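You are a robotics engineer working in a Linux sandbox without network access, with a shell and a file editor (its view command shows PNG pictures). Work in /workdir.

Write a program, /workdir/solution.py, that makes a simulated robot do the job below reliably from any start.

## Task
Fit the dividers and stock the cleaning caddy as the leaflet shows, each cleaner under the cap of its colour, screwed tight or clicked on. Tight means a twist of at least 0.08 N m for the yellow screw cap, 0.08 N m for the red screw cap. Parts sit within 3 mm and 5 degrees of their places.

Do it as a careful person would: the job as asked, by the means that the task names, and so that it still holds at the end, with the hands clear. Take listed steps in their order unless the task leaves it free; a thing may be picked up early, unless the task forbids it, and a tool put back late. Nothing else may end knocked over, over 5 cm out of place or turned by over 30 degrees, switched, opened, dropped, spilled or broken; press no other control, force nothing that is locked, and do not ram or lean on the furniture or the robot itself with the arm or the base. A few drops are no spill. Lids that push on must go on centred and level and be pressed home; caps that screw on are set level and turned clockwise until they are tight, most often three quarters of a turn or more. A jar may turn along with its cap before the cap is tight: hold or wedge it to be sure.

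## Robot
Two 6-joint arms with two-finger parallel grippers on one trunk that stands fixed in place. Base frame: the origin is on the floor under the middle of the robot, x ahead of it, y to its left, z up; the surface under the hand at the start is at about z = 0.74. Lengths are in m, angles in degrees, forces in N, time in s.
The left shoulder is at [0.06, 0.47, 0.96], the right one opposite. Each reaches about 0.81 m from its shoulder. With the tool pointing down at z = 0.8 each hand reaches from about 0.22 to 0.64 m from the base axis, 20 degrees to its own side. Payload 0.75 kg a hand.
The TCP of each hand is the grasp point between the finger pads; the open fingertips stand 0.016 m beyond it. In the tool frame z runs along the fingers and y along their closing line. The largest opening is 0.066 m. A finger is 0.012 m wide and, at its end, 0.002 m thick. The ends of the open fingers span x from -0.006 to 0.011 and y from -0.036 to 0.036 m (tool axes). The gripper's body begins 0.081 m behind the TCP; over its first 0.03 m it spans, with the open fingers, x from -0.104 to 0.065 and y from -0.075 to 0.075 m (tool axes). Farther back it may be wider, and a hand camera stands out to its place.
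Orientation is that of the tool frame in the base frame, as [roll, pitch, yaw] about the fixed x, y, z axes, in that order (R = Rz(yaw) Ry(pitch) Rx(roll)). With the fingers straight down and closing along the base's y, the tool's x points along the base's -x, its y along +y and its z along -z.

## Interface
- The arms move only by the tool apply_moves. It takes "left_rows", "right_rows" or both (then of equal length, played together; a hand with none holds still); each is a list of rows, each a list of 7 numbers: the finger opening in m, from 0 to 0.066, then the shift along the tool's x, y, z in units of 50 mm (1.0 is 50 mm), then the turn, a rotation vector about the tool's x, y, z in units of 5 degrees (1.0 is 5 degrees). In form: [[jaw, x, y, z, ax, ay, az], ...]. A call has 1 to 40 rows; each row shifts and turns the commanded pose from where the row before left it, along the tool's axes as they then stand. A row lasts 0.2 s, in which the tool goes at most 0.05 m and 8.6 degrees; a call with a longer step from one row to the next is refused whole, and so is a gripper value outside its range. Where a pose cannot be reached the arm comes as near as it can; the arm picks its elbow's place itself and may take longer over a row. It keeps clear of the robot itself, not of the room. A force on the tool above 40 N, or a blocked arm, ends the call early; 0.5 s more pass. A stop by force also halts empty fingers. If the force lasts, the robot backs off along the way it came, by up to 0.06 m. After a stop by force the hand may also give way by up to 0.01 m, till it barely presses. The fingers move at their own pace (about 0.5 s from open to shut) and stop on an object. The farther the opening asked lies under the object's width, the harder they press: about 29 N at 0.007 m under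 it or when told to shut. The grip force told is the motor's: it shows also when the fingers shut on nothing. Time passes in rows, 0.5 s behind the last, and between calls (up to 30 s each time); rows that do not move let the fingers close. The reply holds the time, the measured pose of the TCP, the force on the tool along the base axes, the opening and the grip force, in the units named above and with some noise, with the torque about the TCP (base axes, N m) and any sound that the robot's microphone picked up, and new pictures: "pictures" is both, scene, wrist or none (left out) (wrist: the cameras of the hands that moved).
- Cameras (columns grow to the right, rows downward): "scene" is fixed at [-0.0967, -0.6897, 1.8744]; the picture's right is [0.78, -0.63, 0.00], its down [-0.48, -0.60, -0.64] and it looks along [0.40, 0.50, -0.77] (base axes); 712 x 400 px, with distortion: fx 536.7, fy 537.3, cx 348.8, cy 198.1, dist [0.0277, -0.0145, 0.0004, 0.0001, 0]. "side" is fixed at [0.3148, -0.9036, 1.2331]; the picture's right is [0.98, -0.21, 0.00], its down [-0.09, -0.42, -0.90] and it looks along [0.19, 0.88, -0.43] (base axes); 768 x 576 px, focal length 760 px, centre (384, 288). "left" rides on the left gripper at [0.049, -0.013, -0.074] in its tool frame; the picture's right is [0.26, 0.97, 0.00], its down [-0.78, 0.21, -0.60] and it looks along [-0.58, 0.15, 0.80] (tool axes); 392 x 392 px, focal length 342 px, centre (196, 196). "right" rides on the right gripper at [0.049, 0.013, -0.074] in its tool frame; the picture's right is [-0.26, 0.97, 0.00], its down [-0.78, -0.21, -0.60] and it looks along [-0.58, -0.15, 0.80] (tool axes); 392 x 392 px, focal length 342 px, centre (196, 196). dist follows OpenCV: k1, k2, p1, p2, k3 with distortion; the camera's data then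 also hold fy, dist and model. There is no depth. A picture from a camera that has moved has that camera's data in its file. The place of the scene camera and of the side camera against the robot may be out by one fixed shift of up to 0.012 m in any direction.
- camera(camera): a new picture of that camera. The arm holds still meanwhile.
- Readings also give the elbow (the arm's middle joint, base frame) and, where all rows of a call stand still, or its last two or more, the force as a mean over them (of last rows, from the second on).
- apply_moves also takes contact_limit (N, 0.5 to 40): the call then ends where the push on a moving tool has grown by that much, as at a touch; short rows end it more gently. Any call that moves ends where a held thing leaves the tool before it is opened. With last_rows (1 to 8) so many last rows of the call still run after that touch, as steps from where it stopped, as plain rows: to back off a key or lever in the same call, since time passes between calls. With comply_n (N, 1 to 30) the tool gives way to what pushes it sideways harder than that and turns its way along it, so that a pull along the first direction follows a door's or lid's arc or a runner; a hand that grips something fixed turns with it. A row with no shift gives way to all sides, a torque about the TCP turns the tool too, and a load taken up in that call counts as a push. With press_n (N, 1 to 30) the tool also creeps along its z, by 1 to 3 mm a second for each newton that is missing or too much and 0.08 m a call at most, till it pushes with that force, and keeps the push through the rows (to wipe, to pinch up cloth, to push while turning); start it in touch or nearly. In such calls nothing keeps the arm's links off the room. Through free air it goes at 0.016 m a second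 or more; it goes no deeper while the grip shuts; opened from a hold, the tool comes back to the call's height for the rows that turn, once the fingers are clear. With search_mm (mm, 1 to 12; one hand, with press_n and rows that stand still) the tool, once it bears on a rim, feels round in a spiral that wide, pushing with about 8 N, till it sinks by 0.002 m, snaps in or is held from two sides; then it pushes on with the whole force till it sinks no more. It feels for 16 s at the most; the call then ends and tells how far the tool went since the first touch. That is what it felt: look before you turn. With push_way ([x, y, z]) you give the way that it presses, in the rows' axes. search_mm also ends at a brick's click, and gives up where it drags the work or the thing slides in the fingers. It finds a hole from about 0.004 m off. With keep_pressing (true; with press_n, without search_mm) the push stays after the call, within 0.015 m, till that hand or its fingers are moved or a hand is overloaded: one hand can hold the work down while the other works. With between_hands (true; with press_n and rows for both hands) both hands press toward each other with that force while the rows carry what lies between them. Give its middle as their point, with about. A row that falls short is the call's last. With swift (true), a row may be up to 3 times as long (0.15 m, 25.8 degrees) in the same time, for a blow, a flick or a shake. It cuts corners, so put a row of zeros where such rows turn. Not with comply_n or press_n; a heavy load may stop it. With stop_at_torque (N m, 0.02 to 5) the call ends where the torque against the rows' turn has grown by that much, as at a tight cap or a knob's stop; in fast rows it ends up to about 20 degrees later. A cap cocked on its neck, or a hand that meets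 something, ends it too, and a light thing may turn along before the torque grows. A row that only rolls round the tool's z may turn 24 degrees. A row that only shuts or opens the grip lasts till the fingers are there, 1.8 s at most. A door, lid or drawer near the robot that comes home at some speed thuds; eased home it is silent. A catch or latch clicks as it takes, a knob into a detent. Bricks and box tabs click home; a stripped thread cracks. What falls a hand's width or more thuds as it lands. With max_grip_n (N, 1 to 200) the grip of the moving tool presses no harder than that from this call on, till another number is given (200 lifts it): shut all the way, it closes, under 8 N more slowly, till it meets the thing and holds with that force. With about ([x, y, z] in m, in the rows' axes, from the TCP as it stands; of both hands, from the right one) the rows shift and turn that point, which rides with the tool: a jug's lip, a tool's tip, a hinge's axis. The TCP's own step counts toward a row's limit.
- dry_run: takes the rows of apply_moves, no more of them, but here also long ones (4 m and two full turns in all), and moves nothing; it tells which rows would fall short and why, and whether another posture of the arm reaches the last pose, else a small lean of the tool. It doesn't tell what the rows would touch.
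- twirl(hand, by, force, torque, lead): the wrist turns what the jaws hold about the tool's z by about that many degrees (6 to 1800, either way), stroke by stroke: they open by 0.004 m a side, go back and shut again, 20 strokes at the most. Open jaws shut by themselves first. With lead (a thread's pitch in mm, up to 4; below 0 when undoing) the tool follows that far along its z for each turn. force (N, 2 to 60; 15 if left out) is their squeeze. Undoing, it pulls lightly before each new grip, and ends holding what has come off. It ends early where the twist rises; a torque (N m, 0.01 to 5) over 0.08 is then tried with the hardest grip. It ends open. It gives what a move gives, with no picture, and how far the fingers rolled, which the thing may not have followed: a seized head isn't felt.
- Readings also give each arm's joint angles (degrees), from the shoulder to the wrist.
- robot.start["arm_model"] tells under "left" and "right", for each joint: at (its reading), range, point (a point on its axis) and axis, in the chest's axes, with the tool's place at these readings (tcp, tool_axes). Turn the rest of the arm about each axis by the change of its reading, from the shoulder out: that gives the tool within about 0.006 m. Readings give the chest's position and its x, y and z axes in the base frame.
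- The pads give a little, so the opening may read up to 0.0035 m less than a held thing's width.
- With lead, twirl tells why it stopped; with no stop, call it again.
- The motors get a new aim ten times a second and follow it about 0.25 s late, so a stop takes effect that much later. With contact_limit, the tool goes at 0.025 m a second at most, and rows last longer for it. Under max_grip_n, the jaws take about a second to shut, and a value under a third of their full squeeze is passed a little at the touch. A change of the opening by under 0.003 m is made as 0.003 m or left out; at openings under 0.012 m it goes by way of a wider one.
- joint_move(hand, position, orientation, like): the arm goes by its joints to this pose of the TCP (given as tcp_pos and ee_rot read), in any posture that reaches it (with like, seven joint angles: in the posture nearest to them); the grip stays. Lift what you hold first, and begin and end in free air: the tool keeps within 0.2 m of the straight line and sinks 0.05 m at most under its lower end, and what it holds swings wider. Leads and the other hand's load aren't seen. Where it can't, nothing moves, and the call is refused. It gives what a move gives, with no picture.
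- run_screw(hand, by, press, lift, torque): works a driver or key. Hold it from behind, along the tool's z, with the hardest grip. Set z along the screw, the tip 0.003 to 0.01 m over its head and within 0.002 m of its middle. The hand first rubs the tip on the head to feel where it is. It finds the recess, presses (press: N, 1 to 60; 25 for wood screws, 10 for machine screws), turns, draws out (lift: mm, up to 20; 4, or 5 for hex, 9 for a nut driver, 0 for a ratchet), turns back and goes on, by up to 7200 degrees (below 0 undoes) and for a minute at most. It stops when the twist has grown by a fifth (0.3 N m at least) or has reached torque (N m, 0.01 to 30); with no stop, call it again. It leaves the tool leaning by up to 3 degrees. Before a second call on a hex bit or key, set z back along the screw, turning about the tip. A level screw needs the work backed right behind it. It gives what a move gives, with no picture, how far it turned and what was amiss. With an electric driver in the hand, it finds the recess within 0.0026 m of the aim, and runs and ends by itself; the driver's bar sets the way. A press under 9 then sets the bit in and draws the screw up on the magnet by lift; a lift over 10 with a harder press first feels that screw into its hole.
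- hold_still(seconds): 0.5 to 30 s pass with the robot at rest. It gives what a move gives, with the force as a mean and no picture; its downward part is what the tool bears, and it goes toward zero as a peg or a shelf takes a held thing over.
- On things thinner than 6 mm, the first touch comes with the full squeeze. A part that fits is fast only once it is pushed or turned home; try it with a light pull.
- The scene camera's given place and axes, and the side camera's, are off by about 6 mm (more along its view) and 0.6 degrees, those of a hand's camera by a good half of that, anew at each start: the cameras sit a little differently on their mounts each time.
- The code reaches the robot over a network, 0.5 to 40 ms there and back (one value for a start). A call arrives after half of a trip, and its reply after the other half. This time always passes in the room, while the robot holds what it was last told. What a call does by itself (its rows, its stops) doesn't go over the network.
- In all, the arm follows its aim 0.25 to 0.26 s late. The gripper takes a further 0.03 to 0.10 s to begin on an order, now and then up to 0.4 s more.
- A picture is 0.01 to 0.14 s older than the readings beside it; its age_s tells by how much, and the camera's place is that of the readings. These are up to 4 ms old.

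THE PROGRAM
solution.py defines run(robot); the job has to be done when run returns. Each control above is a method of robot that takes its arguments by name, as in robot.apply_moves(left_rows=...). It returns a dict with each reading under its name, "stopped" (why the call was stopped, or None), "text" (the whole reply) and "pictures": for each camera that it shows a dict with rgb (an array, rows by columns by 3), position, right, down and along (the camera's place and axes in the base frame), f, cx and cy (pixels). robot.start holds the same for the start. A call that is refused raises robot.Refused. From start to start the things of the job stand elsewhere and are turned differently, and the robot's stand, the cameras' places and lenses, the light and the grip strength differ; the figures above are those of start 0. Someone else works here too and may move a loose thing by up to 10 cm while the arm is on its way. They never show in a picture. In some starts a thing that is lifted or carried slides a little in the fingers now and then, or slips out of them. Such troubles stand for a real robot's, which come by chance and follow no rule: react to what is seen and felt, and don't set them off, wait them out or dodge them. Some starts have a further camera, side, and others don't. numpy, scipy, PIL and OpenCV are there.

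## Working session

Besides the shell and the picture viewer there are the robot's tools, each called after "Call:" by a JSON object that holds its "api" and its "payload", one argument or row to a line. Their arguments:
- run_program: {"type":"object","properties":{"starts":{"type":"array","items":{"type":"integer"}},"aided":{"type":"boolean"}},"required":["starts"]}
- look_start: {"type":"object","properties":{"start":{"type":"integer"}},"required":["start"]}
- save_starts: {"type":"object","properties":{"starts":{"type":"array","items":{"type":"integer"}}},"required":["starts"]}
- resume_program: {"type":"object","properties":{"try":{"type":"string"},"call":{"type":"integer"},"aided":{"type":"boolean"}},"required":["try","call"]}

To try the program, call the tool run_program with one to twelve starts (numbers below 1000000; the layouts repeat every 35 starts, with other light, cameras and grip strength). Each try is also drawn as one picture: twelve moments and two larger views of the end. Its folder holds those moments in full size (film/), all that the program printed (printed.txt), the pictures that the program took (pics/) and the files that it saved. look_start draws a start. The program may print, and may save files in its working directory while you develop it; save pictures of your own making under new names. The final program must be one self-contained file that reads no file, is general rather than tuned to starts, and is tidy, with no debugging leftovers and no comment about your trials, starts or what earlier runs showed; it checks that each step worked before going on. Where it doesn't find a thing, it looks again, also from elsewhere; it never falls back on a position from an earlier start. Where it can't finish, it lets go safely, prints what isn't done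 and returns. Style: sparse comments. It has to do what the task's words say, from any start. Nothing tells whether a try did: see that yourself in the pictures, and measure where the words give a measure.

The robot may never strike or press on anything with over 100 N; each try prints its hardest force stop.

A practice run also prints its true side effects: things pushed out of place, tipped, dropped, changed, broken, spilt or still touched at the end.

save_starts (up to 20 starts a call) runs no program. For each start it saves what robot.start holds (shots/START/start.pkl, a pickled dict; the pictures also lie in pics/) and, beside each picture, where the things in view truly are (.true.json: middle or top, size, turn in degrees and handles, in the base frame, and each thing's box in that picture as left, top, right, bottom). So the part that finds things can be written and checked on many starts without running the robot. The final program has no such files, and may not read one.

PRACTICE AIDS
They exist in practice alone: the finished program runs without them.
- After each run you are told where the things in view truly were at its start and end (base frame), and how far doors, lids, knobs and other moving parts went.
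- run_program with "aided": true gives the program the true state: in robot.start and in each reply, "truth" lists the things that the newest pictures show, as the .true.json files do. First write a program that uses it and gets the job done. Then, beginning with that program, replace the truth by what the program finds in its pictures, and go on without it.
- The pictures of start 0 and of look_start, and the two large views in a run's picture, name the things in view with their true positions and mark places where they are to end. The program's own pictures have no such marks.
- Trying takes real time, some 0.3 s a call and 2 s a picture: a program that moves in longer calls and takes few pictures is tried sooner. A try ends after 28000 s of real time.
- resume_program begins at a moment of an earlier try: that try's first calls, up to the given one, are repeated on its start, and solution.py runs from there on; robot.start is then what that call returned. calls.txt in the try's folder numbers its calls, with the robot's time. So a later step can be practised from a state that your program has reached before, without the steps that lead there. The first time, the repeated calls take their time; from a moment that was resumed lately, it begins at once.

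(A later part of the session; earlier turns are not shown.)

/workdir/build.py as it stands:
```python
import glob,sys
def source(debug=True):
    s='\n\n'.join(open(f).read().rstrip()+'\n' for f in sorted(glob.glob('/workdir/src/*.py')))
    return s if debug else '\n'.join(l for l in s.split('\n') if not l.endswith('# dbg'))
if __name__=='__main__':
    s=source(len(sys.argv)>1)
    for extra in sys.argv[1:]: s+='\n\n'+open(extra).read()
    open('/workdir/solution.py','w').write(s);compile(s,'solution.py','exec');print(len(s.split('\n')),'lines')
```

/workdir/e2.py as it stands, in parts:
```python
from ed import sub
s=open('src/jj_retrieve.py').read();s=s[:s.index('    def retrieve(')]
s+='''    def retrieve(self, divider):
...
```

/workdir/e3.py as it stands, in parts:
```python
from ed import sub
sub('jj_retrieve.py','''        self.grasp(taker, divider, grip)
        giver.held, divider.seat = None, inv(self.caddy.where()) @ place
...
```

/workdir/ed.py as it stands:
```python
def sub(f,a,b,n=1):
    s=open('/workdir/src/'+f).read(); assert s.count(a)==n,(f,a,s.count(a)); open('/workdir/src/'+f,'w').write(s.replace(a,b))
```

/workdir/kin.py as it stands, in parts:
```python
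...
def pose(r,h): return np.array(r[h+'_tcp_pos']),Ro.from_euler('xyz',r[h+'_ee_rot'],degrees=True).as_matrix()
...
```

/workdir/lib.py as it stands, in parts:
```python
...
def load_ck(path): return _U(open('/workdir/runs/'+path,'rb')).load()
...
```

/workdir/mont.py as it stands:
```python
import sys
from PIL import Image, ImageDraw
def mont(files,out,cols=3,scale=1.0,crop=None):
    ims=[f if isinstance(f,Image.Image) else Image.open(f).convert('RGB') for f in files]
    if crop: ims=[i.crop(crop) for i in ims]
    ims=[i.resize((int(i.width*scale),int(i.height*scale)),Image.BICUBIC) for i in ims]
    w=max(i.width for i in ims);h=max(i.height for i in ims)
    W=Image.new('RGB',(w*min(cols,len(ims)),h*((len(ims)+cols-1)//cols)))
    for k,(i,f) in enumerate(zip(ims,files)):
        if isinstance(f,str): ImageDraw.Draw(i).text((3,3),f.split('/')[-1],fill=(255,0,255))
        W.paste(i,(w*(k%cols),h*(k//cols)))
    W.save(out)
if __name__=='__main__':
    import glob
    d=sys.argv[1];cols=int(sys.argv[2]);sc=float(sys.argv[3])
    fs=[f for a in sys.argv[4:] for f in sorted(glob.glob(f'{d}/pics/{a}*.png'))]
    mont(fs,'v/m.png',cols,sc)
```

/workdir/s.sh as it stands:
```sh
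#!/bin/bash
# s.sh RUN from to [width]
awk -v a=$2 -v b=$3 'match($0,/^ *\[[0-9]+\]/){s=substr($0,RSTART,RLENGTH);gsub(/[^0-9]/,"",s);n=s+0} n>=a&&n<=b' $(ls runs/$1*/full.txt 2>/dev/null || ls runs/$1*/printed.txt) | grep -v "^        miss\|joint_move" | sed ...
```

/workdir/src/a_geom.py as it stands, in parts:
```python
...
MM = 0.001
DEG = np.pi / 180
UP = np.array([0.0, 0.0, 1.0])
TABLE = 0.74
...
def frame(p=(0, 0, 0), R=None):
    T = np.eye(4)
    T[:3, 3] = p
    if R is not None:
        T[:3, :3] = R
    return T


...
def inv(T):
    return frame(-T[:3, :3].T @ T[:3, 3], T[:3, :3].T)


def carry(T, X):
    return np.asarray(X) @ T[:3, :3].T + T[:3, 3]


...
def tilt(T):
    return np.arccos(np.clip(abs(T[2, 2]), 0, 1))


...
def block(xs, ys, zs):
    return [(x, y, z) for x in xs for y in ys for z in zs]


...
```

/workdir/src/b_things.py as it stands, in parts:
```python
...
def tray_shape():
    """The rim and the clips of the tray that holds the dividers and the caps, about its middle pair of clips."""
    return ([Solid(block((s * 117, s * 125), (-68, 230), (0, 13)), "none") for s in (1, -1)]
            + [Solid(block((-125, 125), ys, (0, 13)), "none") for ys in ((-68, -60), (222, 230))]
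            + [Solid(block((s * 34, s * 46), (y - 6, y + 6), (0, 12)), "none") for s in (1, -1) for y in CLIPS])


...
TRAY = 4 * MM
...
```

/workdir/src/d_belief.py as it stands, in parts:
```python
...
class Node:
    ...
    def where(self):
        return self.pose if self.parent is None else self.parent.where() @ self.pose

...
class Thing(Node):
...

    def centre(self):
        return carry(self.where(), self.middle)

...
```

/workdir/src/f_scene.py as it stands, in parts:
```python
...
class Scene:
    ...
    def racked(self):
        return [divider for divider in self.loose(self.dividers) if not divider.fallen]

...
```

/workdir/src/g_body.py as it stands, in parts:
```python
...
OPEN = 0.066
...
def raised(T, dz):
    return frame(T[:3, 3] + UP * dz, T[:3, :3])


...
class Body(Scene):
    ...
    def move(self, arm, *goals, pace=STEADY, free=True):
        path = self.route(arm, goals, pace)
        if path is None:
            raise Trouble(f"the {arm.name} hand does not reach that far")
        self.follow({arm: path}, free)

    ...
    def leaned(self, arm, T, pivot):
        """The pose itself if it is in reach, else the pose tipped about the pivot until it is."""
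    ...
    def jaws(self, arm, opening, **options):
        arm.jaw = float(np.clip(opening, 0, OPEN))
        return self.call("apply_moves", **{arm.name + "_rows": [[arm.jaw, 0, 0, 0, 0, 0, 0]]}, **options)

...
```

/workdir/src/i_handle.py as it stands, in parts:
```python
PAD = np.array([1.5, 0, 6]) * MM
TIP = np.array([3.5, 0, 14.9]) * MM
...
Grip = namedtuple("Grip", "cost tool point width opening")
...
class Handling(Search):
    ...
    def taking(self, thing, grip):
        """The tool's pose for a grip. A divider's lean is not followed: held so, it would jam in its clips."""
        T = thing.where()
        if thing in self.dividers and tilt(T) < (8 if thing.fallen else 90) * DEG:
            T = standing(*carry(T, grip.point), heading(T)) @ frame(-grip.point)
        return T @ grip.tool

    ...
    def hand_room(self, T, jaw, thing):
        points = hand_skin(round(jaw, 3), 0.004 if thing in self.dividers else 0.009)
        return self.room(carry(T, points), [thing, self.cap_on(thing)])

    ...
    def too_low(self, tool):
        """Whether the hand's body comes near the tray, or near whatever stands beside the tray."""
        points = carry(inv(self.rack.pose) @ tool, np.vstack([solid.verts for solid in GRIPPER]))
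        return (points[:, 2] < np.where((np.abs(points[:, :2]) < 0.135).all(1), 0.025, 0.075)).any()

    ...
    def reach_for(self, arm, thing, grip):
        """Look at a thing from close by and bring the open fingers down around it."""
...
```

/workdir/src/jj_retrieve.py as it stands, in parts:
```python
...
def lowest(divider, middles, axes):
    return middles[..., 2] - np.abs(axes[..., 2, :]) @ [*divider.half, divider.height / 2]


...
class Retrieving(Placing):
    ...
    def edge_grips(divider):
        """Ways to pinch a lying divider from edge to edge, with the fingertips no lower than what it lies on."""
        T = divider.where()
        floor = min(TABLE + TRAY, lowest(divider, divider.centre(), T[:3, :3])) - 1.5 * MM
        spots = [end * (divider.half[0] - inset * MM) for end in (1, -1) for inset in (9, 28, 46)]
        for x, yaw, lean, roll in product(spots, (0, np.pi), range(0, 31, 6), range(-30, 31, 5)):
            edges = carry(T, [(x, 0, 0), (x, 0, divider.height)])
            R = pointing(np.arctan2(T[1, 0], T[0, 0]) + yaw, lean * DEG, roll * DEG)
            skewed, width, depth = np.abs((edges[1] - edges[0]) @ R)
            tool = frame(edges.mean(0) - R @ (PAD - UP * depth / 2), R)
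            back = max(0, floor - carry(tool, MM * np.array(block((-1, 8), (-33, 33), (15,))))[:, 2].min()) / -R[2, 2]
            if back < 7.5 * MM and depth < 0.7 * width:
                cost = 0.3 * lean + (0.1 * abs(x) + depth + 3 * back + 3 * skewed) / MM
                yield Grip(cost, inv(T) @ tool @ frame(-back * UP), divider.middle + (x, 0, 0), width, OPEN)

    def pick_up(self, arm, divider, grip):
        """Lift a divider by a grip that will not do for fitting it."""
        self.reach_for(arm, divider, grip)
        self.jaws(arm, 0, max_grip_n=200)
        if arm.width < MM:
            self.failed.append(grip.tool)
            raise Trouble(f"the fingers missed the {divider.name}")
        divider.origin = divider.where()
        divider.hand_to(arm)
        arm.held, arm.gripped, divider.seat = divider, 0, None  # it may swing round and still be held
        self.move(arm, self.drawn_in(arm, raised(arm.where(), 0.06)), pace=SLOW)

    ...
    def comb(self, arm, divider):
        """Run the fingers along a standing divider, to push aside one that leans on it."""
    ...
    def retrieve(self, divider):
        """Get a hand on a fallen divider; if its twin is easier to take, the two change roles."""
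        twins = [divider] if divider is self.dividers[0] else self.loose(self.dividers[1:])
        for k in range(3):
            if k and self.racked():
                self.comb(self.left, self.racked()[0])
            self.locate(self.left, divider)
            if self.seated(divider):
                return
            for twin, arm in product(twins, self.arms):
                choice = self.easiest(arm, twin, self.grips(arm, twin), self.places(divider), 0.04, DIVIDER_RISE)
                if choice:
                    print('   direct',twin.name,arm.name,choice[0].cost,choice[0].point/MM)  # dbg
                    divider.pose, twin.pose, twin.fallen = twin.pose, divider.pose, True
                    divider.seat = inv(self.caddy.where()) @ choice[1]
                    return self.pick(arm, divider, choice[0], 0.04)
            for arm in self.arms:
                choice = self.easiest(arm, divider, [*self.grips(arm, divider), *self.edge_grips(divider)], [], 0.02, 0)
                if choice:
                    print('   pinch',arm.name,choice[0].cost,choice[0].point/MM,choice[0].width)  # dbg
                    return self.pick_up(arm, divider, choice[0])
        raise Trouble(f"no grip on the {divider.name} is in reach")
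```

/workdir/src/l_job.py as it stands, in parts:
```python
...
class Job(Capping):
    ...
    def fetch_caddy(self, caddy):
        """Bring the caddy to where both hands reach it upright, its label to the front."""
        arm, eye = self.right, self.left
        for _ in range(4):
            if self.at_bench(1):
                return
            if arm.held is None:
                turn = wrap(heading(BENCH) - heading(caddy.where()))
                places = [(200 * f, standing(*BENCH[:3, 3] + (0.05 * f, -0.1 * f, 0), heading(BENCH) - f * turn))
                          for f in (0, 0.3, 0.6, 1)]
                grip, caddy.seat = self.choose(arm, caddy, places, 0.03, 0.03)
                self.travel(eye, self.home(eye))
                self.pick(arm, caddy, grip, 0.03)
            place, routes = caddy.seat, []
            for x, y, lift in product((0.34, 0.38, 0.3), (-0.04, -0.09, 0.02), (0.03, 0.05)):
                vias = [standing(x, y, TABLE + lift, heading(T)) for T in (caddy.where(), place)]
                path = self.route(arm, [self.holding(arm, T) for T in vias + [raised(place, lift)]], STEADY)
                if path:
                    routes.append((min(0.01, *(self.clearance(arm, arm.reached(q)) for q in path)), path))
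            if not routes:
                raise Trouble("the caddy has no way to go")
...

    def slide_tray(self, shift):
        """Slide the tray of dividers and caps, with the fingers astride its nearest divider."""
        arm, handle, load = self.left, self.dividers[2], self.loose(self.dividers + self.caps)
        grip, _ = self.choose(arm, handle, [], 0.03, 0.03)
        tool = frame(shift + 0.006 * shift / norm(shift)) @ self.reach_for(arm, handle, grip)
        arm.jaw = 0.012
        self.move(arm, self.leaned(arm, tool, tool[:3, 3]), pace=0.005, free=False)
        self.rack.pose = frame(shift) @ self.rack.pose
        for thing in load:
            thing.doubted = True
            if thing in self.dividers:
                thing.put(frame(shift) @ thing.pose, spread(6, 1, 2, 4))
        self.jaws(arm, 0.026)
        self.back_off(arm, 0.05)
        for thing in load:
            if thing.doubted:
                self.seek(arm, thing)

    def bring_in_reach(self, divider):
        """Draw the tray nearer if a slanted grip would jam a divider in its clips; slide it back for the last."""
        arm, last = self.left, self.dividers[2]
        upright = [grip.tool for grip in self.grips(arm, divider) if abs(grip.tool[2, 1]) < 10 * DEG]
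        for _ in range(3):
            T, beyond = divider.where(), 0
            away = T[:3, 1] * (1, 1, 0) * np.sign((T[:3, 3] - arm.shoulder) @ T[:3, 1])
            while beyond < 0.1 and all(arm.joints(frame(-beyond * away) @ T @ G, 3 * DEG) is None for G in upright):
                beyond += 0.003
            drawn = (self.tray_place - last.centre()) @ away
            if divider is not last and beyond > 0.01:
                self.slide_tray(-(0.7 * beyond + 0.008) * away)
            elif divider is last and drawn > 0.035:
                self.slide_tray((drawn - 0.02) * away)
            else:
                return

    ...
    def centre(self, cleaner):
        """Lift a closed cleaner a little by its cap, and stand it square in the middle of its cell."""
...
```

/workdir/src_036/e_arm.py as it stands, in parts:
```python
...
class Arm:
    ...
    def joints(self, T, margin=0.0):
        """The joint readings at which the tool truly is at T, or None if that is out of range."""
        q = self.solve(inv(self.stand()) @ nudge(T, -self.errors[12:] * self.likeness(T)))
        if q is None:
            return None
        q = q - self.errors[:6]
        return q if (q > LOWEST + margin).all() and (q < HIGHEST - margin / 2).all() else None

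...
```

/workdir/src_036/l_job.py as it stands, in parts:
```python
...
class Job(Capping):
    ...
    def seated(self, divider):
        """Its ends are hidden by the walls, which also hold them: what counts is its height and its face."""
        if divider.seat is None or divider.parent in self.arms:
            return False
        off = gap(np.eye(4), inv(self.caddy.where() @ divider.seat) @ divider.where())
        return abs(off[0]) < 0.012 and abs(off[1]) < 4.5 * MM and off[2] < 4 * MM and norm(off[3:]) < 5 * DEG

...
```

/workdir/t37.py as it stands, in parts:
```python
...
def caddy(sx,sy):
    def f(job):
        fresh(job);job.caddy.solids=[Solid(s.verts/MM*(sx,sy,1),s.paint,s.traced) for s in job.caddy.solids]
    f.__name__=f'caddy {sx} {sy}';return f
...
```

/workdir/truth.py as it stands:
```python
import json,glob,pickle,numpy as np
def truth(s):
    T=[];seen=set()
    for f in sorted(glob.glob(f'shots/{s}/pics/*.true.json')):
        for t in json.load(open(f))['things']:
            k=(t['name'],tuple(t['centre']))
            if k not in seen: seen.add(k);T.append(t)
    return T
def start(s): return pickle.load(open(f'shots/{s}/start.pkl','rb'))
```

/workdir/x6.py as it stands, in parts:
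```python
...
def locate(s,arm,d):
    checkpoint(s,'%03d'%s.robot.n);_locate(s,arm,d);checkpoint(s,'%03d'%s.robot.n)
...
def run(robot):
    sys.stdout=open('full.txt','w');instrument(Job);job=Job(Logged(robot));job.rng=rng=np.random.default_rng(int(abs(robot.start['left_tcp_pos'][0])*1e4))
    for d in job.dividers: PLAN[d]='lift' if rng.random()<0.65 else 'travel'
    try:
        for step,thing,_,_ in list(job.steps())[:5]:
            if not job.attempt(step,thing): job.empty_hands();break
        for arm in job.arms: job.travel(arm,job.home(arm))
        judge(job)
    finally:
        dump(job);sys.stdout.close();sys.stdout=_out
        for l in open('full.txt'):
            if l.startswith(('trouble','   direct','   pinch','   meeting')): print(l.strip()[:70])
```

View /workdir/runs/040_start4002/film.png

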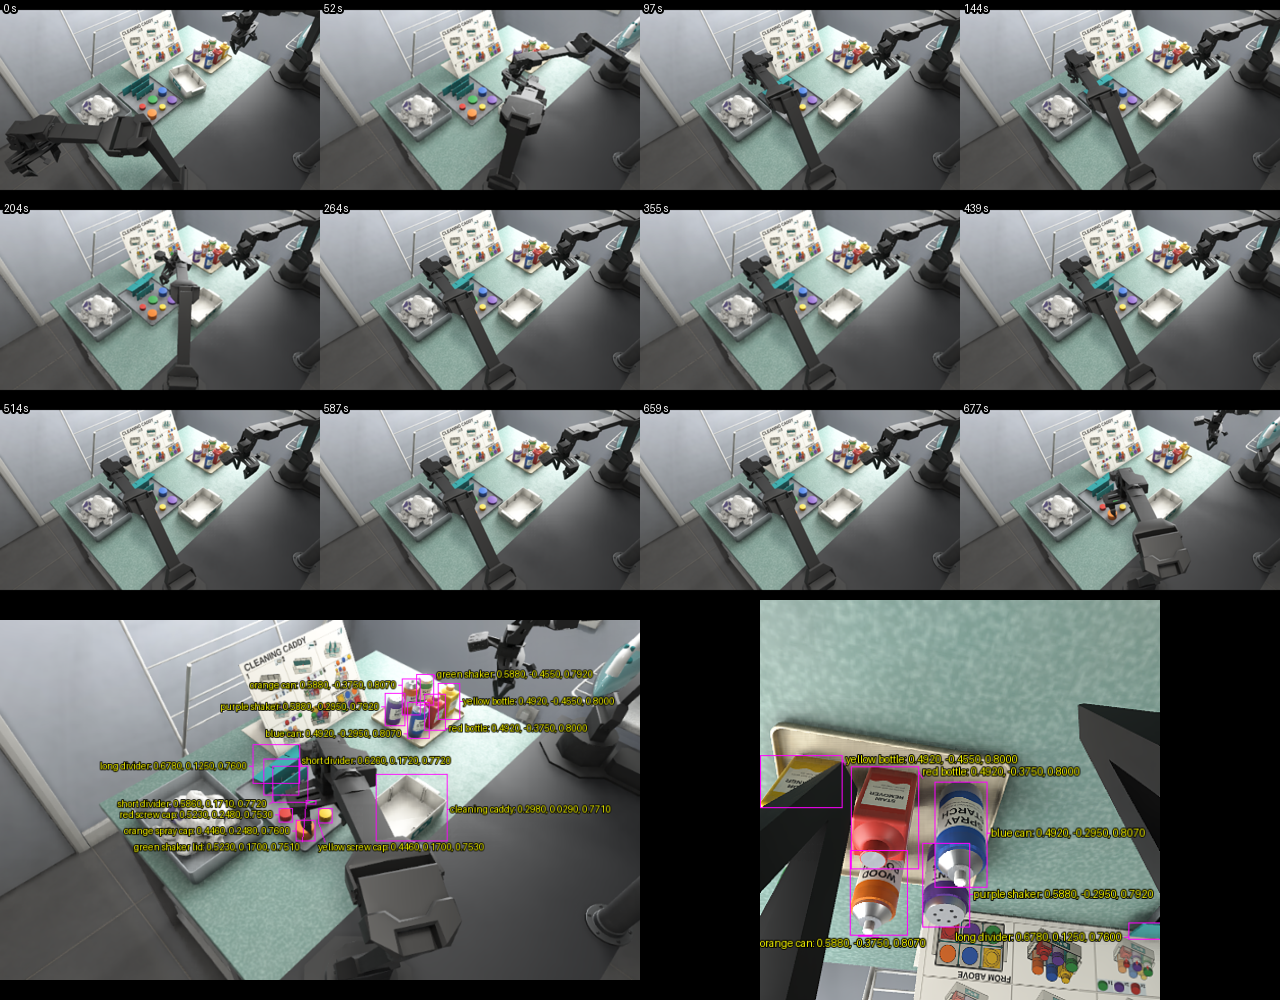

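```bash
cd /workdir; for r in 4001 4002 4003; do echo == $r; grep -E "located|TRUE long|flipped|pinch|direct|meeting|slot marks" runs/040_start$r/full.txt | sed 's/  */ /g' | cut -c1-190 | head -$([ $r = 4001 ] && echo 22 || echo 9); done; ./s.sh 040_start4003 55 72 220
```

```text
== 4001
 TRUE long divider [0.658, 0.197, 0.761] yaw=-84.0 tilt=90 foot_top_z=[0.76, 0.763]
 located [661.00 188.21 761.72] up [ 0.99 0.10 0.08] along [ -0.10 0.99 0.00] 4697 4339.367 4426.9194
 TRUE long divider [0.658, 0.197, 0.761] yaw=-84.0 tilt=90 foot_top_z=[0.76, 0.763]
 slot marks [ 0.10 0.61 0.70 0.62 0.63 0.64 0.71 0.73 0.75 0.76]
 slot marks [ 0.10 0.01 0.01 0.00 0.00 0.02 0.01 0.01 0.01 0.01 0.01 0.01 0.01 0.01 0.01 0.00 0.00 0.02 0.02 0.02 0.02 0.02 0.02 0.01 0.01]
 flipped
 pinch left 25.684252606989855 [ 72.80 0.00 27.95] 0.05495986920850711
 located [359.11 -30.17 988.62] up [ -0.96 0.17 0.21] along [ 0.18 0.98 0.01] 4834 4424.5 4575.2324
 TRUE long divider [0.36, -0.024, 0.988] yaw=-100.0 tilt=77 foot_top_z=[0.979, 0.996]
 slot marks [ 0.10 0.01 0.01 0.01 0.01 0.01 0.01 0.02 0.01 0.01 0.01 0.01 0.01 0.01 0.01 0.01 0.01 0.09 0.01 0.01 0.01 0.04 0.02 0.01 0.01]
 slot marks [ 0.10 0.48 0.50 0.62 0.58 0.27 0.23 0.30 0.28 0.31 0.31 0.36 0.42 0.15 0.15 0.30 0.17 0.36 0.37 0.36 0.34 0.32 0.41 0.40 0.39]
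 meeting 48.3588567320902 34.092771616963745 [-18.00 0.00 45.00] [ 49.52 27.64 85.16 50.00 45.59 -151.41] [ 37.57 41.85 54.08 36.82 76.99 -150.33]
 located [613.80 166.85 773.26] up [ -0.00 -0.01 1.00] along [ -0.07 1.00 0.01] 4153 3556.6453 3927.6338
 TRUE long divider [0.298, 0.038, 0.772] yaw=91.0 tilt=0 foot_top_z=[0.744, 0.8]
 direct short divider 2 left 8.16 [ 18.00 0.00 45.00]
== 4002
 TRUE long divider [0.664, 0.164, 0.761] yaw=-86.0 tilt=90 foot_top_z=[0.76, 0.763]
 located [668.12 163.81 761.83] up [ 1.00 0.06 0.05] along [ -0.06 1.00 -0.02] 4356 3958.2969 4013.5635
 TRUE long divider [0.664, 0.164, 0.761] yaw=-86.0 tilt=90 foot_top_z=[0.76, 0.763]
 slot marks [ 0.10 0.01 0.03 0.03 0.03 0.02 0.02 0.01 0.02 0.02 0.01 0.02 0.02 0.02 0.02 0.02 0.03]
 slot marks [ 0.10 0.68 0.73 0.75 0.52 0.56 0.54 0.52 0.53 0.63 0.63 0.66 0.63 0.75 0.71 0.68 0.69 0.57 0.61 0.60 0.63 0.80 0.70 0.63 0.64 0.47 0.53 0.53
 located [670.34 154.06 762.09] up [ 1.00 0.07 0.05] along [ -0.07 1.00 -0.01] 4236 3773.5735 3863.603
 TRUE long divider [0.667, 0.154, 0.761] yaw=-86.0 tilt=90 foot_top_z=[0.76, 0.763]
 slot marks [ 0.10 0.02 0.02 0.02 0.01 0.03 0.03 0.02 0.02 0.02 0.03 0.01 0.02 0.03 0.02 0.02 0.01 0.02 0.01 0.02 0.03 0.02 0.02]
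 slot marks [ 0.10 0.82 0.82 0.78 0.48 0.60 0.60 0.57 0.54 0.68 0.69 0.69 0.47 0.79 0.74 0.69 0.70 0.65 0.64 0.59 0.58 0.79 0.76 0.69 0.77 0.55 0.52 0.50
== 4003
 TRUE long divider [0.654, 0.17, 0.761] yaw=-88.0 tilt=90 foot_top_z=[0.76, 0.763]
 located [659.77 167.93 762.91] up [ -1.00 -0.03 -0.05] along [ -0.03 1.00 -0.02] 4349 3744.8484 3938.037
 TRUE long divider [0.654, 0.17, 0.761] yaw=-88.0 tilt=90 foot_top_z=[0.76, 0.763]
 slot marks [ 0.10 0.01 0.01 0.01 0.01 0.01 0.01 0.01 0.01 0.01 0.01 0.01 0.03 0.02 0.03 0.02 0.02 0.04 0.03 0.03 0.04]
 slot marks [ 0.10 0.52 0.51 0.66 0.66 0.43 0.47 0.46 0.48 0.62 0.61 0.66 0.67]
 pinch left 42.05194509050766 [ 91.80 0.00 27.95] 0.05462037769736924
 TRUE long divider [0.701, 0.156, 0.754] yaw=-105.0 tilt=77 foot_top_z=[0.74, 0.769]
 located [703.67 154.42 753.48] up [ -0.94 0.27 0.21] along [ 0.27 0.96 -0.06] 2680 2397.5276 2543.6426
 TRUE long divider [0.701, 0.156, 0.754] yaw=-105.0 tilt=77 foot_top_z=[0.74, 0.769]
[55] 91s 3 l [0.4429, 0.2166, 0.9934] w0.0256 g0.1 F[5.0, -3.6, 0.1] 
 [56] left sees red_cap:0.94 green_cap:0.86 purple_cap:0.84 blue_cap:0.81 short_divi:0.79 long_divid:0.81
[57] 98s 30 r [0.2992, -0.3259, 1.0089] w0.0659 g0.1 F[2.9, 1.1, 0.3] 
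[58] 100s 6 l [0.4273, 0.0832, 0.9602] w0.0256 g0.1 F[-3.2, 5.0, -0.6] 
 [59] left sees purple_cap:1.00 yellow_cap:0.76 blue_cap:0.96 green_cap:0.91 red_cap:1.00 short_divi:0.87 long_divid:0.69
[60] 102s 11 l [0.5323, 0.2773, 1.02] w0.0256 g0.1 F[-6.2, 2.7, -2.5] 
 [61] left sees red_cap:0.81 yellow_cap:0.64 purple_cap:1.00 short_divi:0.83 short_divi:0.89 long_divid:0.91
grip long divider [ 70.00 0.00 45.00] cost 38 [167.14 19.37 86.30]
[62] 105s 7 l [0.6585, 0.2437, 0.8355] w0.0659 g0.1 F[-6.6, 1.8, 0.4] 
 [63] left sees purple_sha:0.77 blue_can:0.74 long_divid:0.85 short_divi:0.47
[64] 106s 2 l [0.6487, 0.2395, 0.8131] w0.0202 g0.1 F[10.1, -2.0, -1.8] 
[65] 107s 3 l [0.6523, 0.2416, 0.7921] w0.0202 g0.0 F[-2.7, 1.2, 1.1] 
[66] 108s 1 l [0.6478, 0.2414, 0.79] w0.0086 g0.1 F[8.6, -1.8, -1.6] 
[67] 109s 1 l [0.6474, 0.2411, 0.7902] w0.0032 g32.9 F[6.0, -2.6, 0.1] 
[68] 111s 3 l [0.649, 0.2393, 0.8331] w0.0018 g33.1 F[0.3, 0.1, -2.8] 
[69] 111s 1 l [0.6563, 0.242, 0.8228] w0.0018 g33.1 F[8.4, -3.2, -2.1] 
[70] 112s 1 l [0.6562, 0.2412, 0.8225] w0.0198 g0.1 F[7.4, -2.5, -1.1] 
[71] 113s 1 l [0.6563, 0.2414, 0.8225] w0.0 g25.7 F[8.1, -1.6, -2.5] 
trouble: TEST drop lift
 TRUE long divider [0.654, 0.17, 0.761] yaw=-88.0 tilt=90 foot_top_z=[0.76, 0.763]
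the long divider slipped out
```

```bash
cd /workdir; ./s.sh 040_start4003 83 94 220 | grep -v "TRUE short\|slot"; ls runs/040_start4002/ck* | head -3; ls runs/040_start4003/ck* | head -3; ls runs/040_start4001/ck*; cat > t54.py <<'E'
from lib import *
import collections
n,job=load_ck(sys.argv[1]);d=[t for t in job.dividers if t.fallen and t.parent is None][0];arm=job.left
print(d.centre(),[t.centre() for t in job.racked()],job.rack.pose[:3,3],arm.errors[:6]/DEG)
C=collections.defaultdict(list)
for g in job.edge_grips(d):
    t=job.taking(d,g)
    why='reach' if arm.joints(t,3*DEG) is None else 'lift' if arm.joints(raised(t,.02)) is None else 'low' if job.too_low(t) else 'room' if job.hand_room(t,g.opening,d)<=MM else 'ok'
    C[round(g.point[0]*1e3),why].append((round(g.cost),t[:3,2].round(2).tolist(),round(job.hand_room(t,g.opening,d)/MM,1) if why!='reach' else 0))
for k in sorted(C): print(k,len(C[k]),min(C[k]))
E
python3 t54.py 040_start4002/$(ls runs/040_start4002/ | grep ck_ | sed -n 2p)
```

```text
[83] 127s 14 l [0.5285, 0.1028, 0.8865] w0.0655 g0.0 F[-2.8, 1.7, 0.2] 
 [84] left sees green_cap:1.00
[85] 129s 8 l [0.5347, 0.2103, 0.9041] w0.0655 g0.1 F[4.8, -2.6, -0.8] 
 [86] left sees green_cap:1.00 blue_cap:1.00
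[87] 131s 5 l [0.5788, 0.2836, 0.907] w0.0655 g0.0 F[-5.8, 2.1, -0.5] 
 [88] left sees green_cap:0.86
[89] 132s 3 l [0.6206, 0.3068, 0.9072] w0.0655 g0.1 F[-6.8, 1.8, -1.4] 
 [90] left sees red_cap:0.94 green_cap:1.00
 located [659.77 167.93 762.91] up [ -1.00 -0.03 -0.05] along [ -0.03 1.00 -0.02] 4349 3744.8484 3938.037
 TRUE long divider [0.654, 0.17, 0.761] yaw=-88.0 tilt=90 foot_top_z=[0.76, 0.763]
=== checkpoint 091 call 91
 pinch left 42.05194509050766 [ 91.80 0.00 27.95] 0.05462037769736924
[92] 140s 3 l [0.6257, 0.2687, 0.8241] w0.0655 g0.1 F[5.9, -1.0, 0.2] 
 [93] left sees short_divi:0.70 short_divi:0.73 long_divid:0.73
[94] 141s 2 l [0.6344, 0.2657, 0.8129] w0.0655 g0.1 F[-6.5, 1.8, 0.6] 
runs/040_start4002/ck_054.pkl
runs/040_start4002/ck_063.pkl
runs/040_start4002/ck_068.pkl
runs/040_start4003/ck_082.pkl
runs/040_start4003/ck_091.pkl
runs/040_start4003/ck_110.pkl
runs/040_start4001/ck_088.pkl
runs/040_start4001/ck_097.pkl
runs/040_start4001/ck_107.pkl
runs/040_start4001/ck_116.pkl
runs/040_start4001/ck_227.pkl
runs/040_start4001/ck_236.pkl
[  0.67   0.16   0.76] [array([  0.63,   0.17,   0.77]), array([  0.59,   0.17,   0.77])] [  0.63   0.17   0.74] [  0.53  -0.16  -0.05  -1.97  -1.13   1.44]
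(-92, 'reach') 86 (12, [-0.0, -0.0, -1.0], 0)
(-73, 'reach') 84 (10, [-0.0, -0.0, -1.0], 0)
(-55, 'reach') 84 (8, [-0.0, -0.0, -1.0], 0)
(55, 'low') 3 (52, [0.26, -0.29, -0.92], np.float64(-3.5))
(55, 'reach') 71 (8, [-0.0, -0.0, -1.0], 0)
(73, 'low') 3 (54, [0.26, -0.29, -0.92], np.float64(-1.4))
(73, 'reach') 70 (10, [-0.0, -0.0, -1.0], 0)
(73, 'room') 1 (48, [0.26, -0.19, -0.94], np.float64(-1.5))
(92, 'low') 5 (37, [0.18, -0.4, -0.9], np.float64(-1.0))
(92, 'reach') 65 (12, [-0.0, -0.0, -1.0], 0)
(92, 'room') 2 (45, [0.26, -0.09, -0.96], np.float64(-1.2))
```

```bash
cd /workdir; ./s.sh 040_start4003 94 104 220 | grep -v "TRUE short\|slot"; ./s.sh 040_start4001 98 107 220 | grep -v "TRUE short\|slot"; cat ov.py; python3 ov.py 040_start4003 3 1 84 86 88 90 93; grep -h "clip" shots/0/*.json shots/0/pics/*.json | head -3
```

```text
[94] 141s 2 l [0.6344, 0.2657, 0.8129] w0.0655 g0.1 F[-6.5, 1.8, 0.6] 
[95] 143s 7 l [0.6525, 0.2594, 0.7682] w0.0659 g0.8 F[-9.3, 3.9, 8.3] 
[96] 144s 3 l [0.6514, 0.2598, 0.7679] w0.0655 g0.1 F[-4.3, 1.9, 14.7] 
[97] 146s 3 l [0.6514, 0.2597, 0.7681] w0.0659 g0.1 F[-8.0, 4.5, 12.2] 
[98] 147s 1 l [0.6518, 0.2586, 0.7659] w0.0504 g33.1 F[-0.8, 0.5, 13.8] 
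[99] 149s 8 l [0.6544, 0.2589, 0.7907] w0.0 g22.4 F[3.7, -1.4, 0.7] stopped in row 4 (left hand): the held thing left the tool; the commanded pose is now the measured one ['stopped in row 4 (left hand): the held thing le
trouble: stopped on the way: stopped in row 4 (left hand): the held thing left the tool; the commanded pose is now the measured one
 TRUE long divider [0.701, 0.156, 0.754] yaw=-105.0 tilt=77 foot_top_z=[0.74, 0.769]
the long divider slipped out
[101] 150s 1 l [0.6543, 0.2585, 0.7907] w0.0112 g0.0 F[0.4, -0.3, 0.0] 
[102] 151s 5 l [0.6562, 0.2584, 0.8517] w0.0112 g0.0 F[1.6, -1.0, -1.6] 
[104] 153s 1 l [0.6559, 0.2585, 0.8466] w0.0655 g0.1 F[1.4, -1.1, 1.8] 
[98] 145s 23 l [0.6313, 0.2641, 0.829] w0.0655 g0.0 F[-6.3, 3.2, 0.1] 
 [99] left sees short_divi:0.81 long_divid:0.95
[100] 146s 2 l [0.6372, 0.2657, 0.8211] w0.0655 g0.0 F[-7.5, 2.7, -0.4] 
[101] 148s 7 l [0.6509, 0.2663, 0.7669] w0.0655 g0.0 F[-8.2, 3.4, 1.0] 
[102] 150s 4 l [0.6461, 0.2697, 0.7664] w0.0659 g0.7 F[-0.6, -1.6, 10.9] 
[103] 151s 4 l [0.6502, 0.2691, 0.7669] w0.0657 g0.9 F[-0.6, 0.1, 3.3] 
[104] 152s 1 l [0.6505, 0.2687, 0.7661] w0.0528 g27.9 F[1.5, 0.0, 4.8] 
[105] 154s 8 l [0.6483, 0.2706, 0.8175] w0.0528 g27.5 F[1.2, -1.1, -2.6] 
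[106] 158s 11 r [0.3017, -0.3182, 1.0022] w0.0657 g0.1 F[2.0, 1.5, 1.4] 
[107] 164s 27 l [0.3751, 0.051, 0.9921] w0.0528 g28.1 F[-3.2, 5.3, -3.3] 
=== checkpoint 107 call 107
import sys,glob
from mont import mont
d=glob.glob('runs/'+sys.argv[1]+'*')[0];cols=int(sys.argv[2]);sc=float(sys.argv[3])
fs=[]
for a in sys.argv[4:]:
    if '-' in a:
        lo,hi=map(int,a.split('-'));fs+=[f for f in sorted(glob.glob(d+'/ov/*.jpg')) if lo<=int(f.split('/')[-1][:3])<=hi]
    else: fs+=glob.glob(f'{d}/ov/{int(a):03d}*.jpg')
mont(fs,'v/m.png',cols,sc)grep: shots/0/*.json: No such file or directory
```

View /workdir/v/m.png

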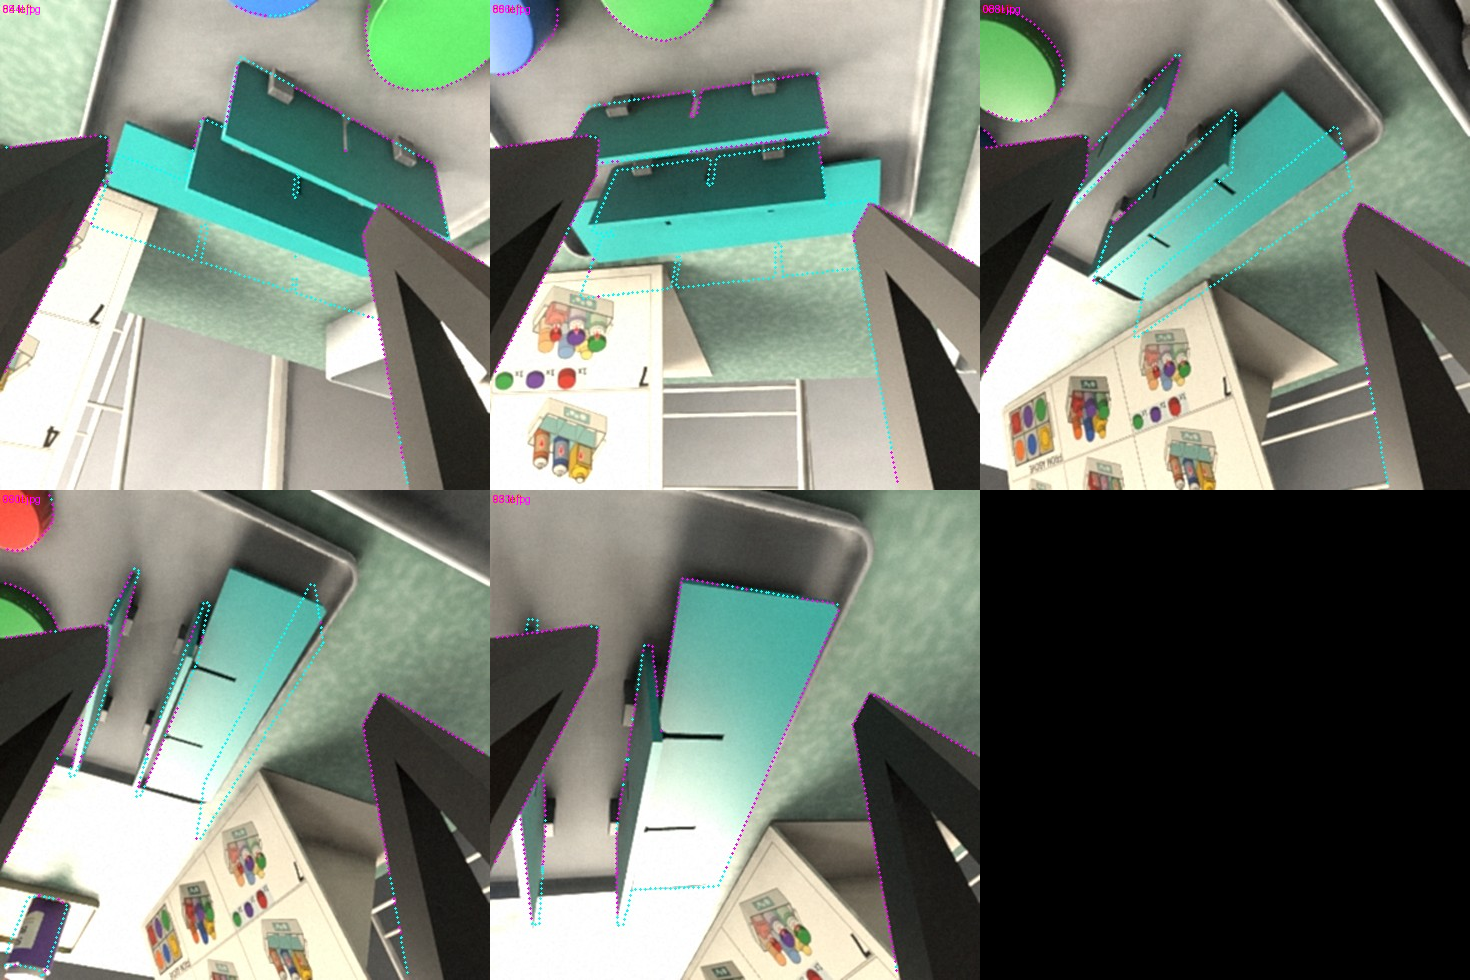

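```bash
cd /workdir; cat > e4.py <<'E'
from ed import sub
sub('b_things.py','(y - 6, y + 6), (0, 12))','(y - 6, y + 6), (0, 16))')
s=open('src/l_job.py').read();a=s.index('    def slide_tray(');b=s.index('    def bring_in_reach(');slide=s[a:b]
open('src/l_job.py','w').write(s[:a]+s[b:])
slide=slide.replace('            if thing.doubted:\n','            if thing.doubted and not thing.fallen:\n')
open('src/i_handle.py','a').write('\n'+slide.rstrip()+'\n')
sub('jj_retrieve.py','''        floor = min(TABLE + TRAY, lowest(divider, divider.centre(), T[:3, :3])) - 1.5 * MM
        spots = [end * (divider.half[0] - inset * MM) for end in (1, -1) for inset in (9, 28, 46)]
        for x, yaw, lean, roll in product(spots, (0, np.pi), range(0, 31, 6), range(-30, 31, 5)):
''','''        floor = min(TABLE + TRAY, lowest(divider, divider.centre(), T[:3, :3]) - 1.5 * MM)
        spots = [end * (divider.half[0] - inset * MM) for end in (1, -1) for inset in (12, 21, 32, 46)]
        for x, yaw, lean, roll in product(spots, (0, np.pi), range(0, 31, 6), range(-44, 45, 4)):
''')
sub('jj_retrieve.py','''            tool = frame(edges.mean(0) - R @ (PAD - UP * depth / 2), R)
            back = max(0, floor - carry(tool, MM * np.array(block((-1, 8), (-33, 33), (15,))))[:, 2].min()) / -R[2, 2]
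            if back < 7.5 * MM and depth < 0.7 * width:
                cost = 0.3 * lean + (0.1 * abs(x) + depth + 3 * back + 3 * skewed) / MM
''','''            tool = frame(edges.mean(0) - R @ (TIP - UP * (depth / 2 + 3 * MM)), R)
            back = max(0, floor - carry(tool, TIP + [(0, -OPEN / 2, 0), (0, OPEN / 2, 0)])[:, 2].min()) / -R[2, 2]
            if back < 2 * MM and depth < 0.6 * width:
                cost = 0.3 * lean + (0.3 * abs(x) + depth + 5 * back + 3 * skewed) / MM
''')
sub('jj_retrieve.py','''        self.reach_for(arm, divider, grip)
        self.jaws(arm, 0, max_grip_n=200)
''','''        tool = self.reach_for(arm, divider, grip)
        self.move(arm, self.leaned(arm, tool @ frame(6 * MM * UP), tool[:3, 3]), pace=0.003, free=False)
        self.jaws(arm, 0, max_grip_n=200)
''')
sub('jj_retrieve.py','''        for k in range(3):
            if k and self.racked():
                self.comb(self.left, self.racked()[0])
            self.locate(self.left, divider)
            if self.seated(divider):
                return
''','''        for _ in range(4):
            self.locate(self.left, divider)
            if self.seated(divider):
                return
            flat, spare = tilt(divider.where()) > 60 * DEG, self.tray.corners()[:, 0].min() - self.caddy.corners()[:, 0].max()
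            if flat and spare > 0.016 and self.dividers[2] in self.racked():  # for a more upright pinch
                print('   slide',spare)  # dbg
                self.slide_tray(np.array([0.004 - min(spare, 0.035), 0, 0]))
                continue
''')
sub('jj_retrieve.py','''                    return self.pick_up(arm, divider, choice[0])
''','''                    return self.pick_up(arm, divider, choice[0])
            if flat or not self.racked():
                break
            print('   comb')  # dbg
            self.comb(self.left, self.racked()[0])
''')
sub('d_belief.py','''    def centre(self):''','''    def corners(self):
        return carry(self.where(), np.vstack([solid.verts for solid in self.solids]))

    def centre(self):''')
E
python3 e4.py; sed -i "s/'   pinch',/'   pinch','   slide','   comb','   drag',/" x6.py
cat >> t54.py <<'E'
print('spare',job.tray.corners()[:,0].min()-job.caddy.corners()[:,0].max())
E
sed -i 's/^C=coll/job.tray.solids=tray_shape()\nfor t in job.loose(job.dividers+job.caps)+[job.rack]: t.pose=frame((-float(sys.argv[2]),0,0))@t.pose\nC=coll/' t54.py
python3 t54.py 040_start4002/ck_063.pkl 0.025 | grep -v "^(-"; python3 t54.py 040_start4003/ck_091.pkl 0.025| grep -v "^(-"
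```

```text
[  0.67   0.16   0.76] [array([  0.63,   0.17,   0.77]), array([  0.59,   0.17,   0.77])] [  0.63   0.17   0.74] [  0.53  -0.16  -0.05  -1.97  -1.13   1.44]
(55, 'low') 9 (29, [0.09, -0.5, -0.86], np.float64(-2.0))
(55, 'reach') 82 (18, [0.07, 0.0, -1.0], 0)
(55, 'room') 7 (30, [0.21, -0.09, -0.97], np.float64(-5.0))
(69, 'low') 10 (31, [0.09, -0.4, -0.91], np.float64(-1.2))
(69, 'reach') 78 (22, [0.07, 0.0, -1.0], 0)
(69, 'room') 10 (30, [0.21, 0.01, -0.98], np.float64(-1.4))
(80, 'low') 10 (34, [0.09, -0.4, -0.91], np.float64(1.0))
(80, 'ok') 3 (32, [0.08, -0.3, -0.95], np.float64(1.3))
(80, 'reach') 75 (25, [0.07, 0.0, -1.0], 0)
(80, 'room') 10 (33, [0.14, -0.1, -0.98], np.float64(0.4))
(89, 'low') 10 (37, [0.09, -0.4, -0.91], np.float64(0.8))
(89, 'ok') 6 (33, [0.08, -0.2, -0.98], np.float64(1.5))
(89, 'reach') 72 (28, [0.07, 0.0, -1.0], 0)
(89, 'room') 10 (36, [0.21, 0.01, -0.98], np.float64(-1.5))
spare 0.003337783200061728
[  0.66   0.17   0.76] [array([  0.63,   0.17,   0.77]), array([  0.58,   0.17,   0.77])] [  0.63   0.17   0.74] [  0.22  -0.12  -0.03   0.24  -1.57   4.86]
(55, 'low') 10 (26, [0.07, -0.4, -0.91], np.float64(-1.2))
(55, 'reach') 79 (18, [0.07, 0.0, -1.0], 0)
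(55, 'room') 13 (24, [0.07, -0.31, -0.95], np.float64(-1.2))
(69, 'low') 10 (31, [0.07, -0.4, -0.91], np.float64(-1.2))
(69, 'reach') 73 (22, [0.07, 0.0, -1.0], 0)
(69, 'room') 17 (26, [0.07, -0.21, -0.98], np.float64(-1.2))
(80, 'low') 12 (34, [0.07, -0.4, -0.91], np.float64(0.8))
(80, 'ok') 8 (29, [0.14, 0.0, -0.99], np.float64(2.7))
(80, 'reach') 70 (25, [0.07, 0.0, -1.0], 0)
(80, 'room') 10 (33, [0.21, 0.01, -0.98], np.float64(-0.7))
(89, 'low') 12 (37, [0.07, -0.4, -0.91], np.float64(0.6))
(89, 'ok') 9 (30, [0.07, -0.1, -0.99], np.float64(1.7))
(89, 'reach') 66 (28, [0.07, 0.0, -1.0], 0)
(89, 'room') 11 (35, [0.07, -0.31, -0.95], np.float64(0.9))
spare -0.0014524149651200524
```

```bash
cd /workdir; cat > e5.py <<'E'
from ed import sub
s=open('src/jj_retrieve.py').read();a=s.index('            tool = frame(edges.mean(0)');b=s.index('    def pick_up(')
s=s[:a]+'''            tool = frame(edges.mean(0) - R @ (TIP - UP * depth / 2), R)
            bite = min(6 * MM, carry(tool, TIP)[2] - OPEN / 2 * abs(R[2, 1]) - floor)
            if bite > 0 and depth < 0.6 * width:
                cost = 0.3 * lean + (0.3 * abs(x) + depth + 3 * skewed - 5 * bite) / MM + 30
                yield Grip(cost, inv(T) @ tool, divider.middle + (x, 0, 0), width, OPEN)

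'''+s[b:]
s=s.replace('"""Ways to pinch a lying divider from edge to edge, with the fingertips no lower than what it lies on."""','"""Ways to pinch a lying divider from edge to edge, with the fingertips just level with it."""')
open('src/jj_retrieve.py','w').write(s)
sub('jj_retrieve.py','tool @ frame(6 * MM * UP)','tool @ frame(9 * MM * UP)')
E
python3 e5.py; python3 t54.py 040_start4002/ck_063.pkl 0.025 | grep "ok"; python3 t54.py 040_start4003/ck_091.pkl 0.02| grep ok; python3 build.py devrun.py x6.py
```

```text
(80, 'ok') 5 (32, [0.08, -0.3, -0.95], np.float64(2.6))
(89, 'ok') 10 (32, [0.14, 0.01, -0.99], np.float64(5.5))
(80, 'ok') 11 (29, [0.14, 0.0, -0.99], np.float64(4.1))
(89, 'ok') 13 (32, [0.07, -0.21, -0.98], np.float64(4.2))
2578 lines
```

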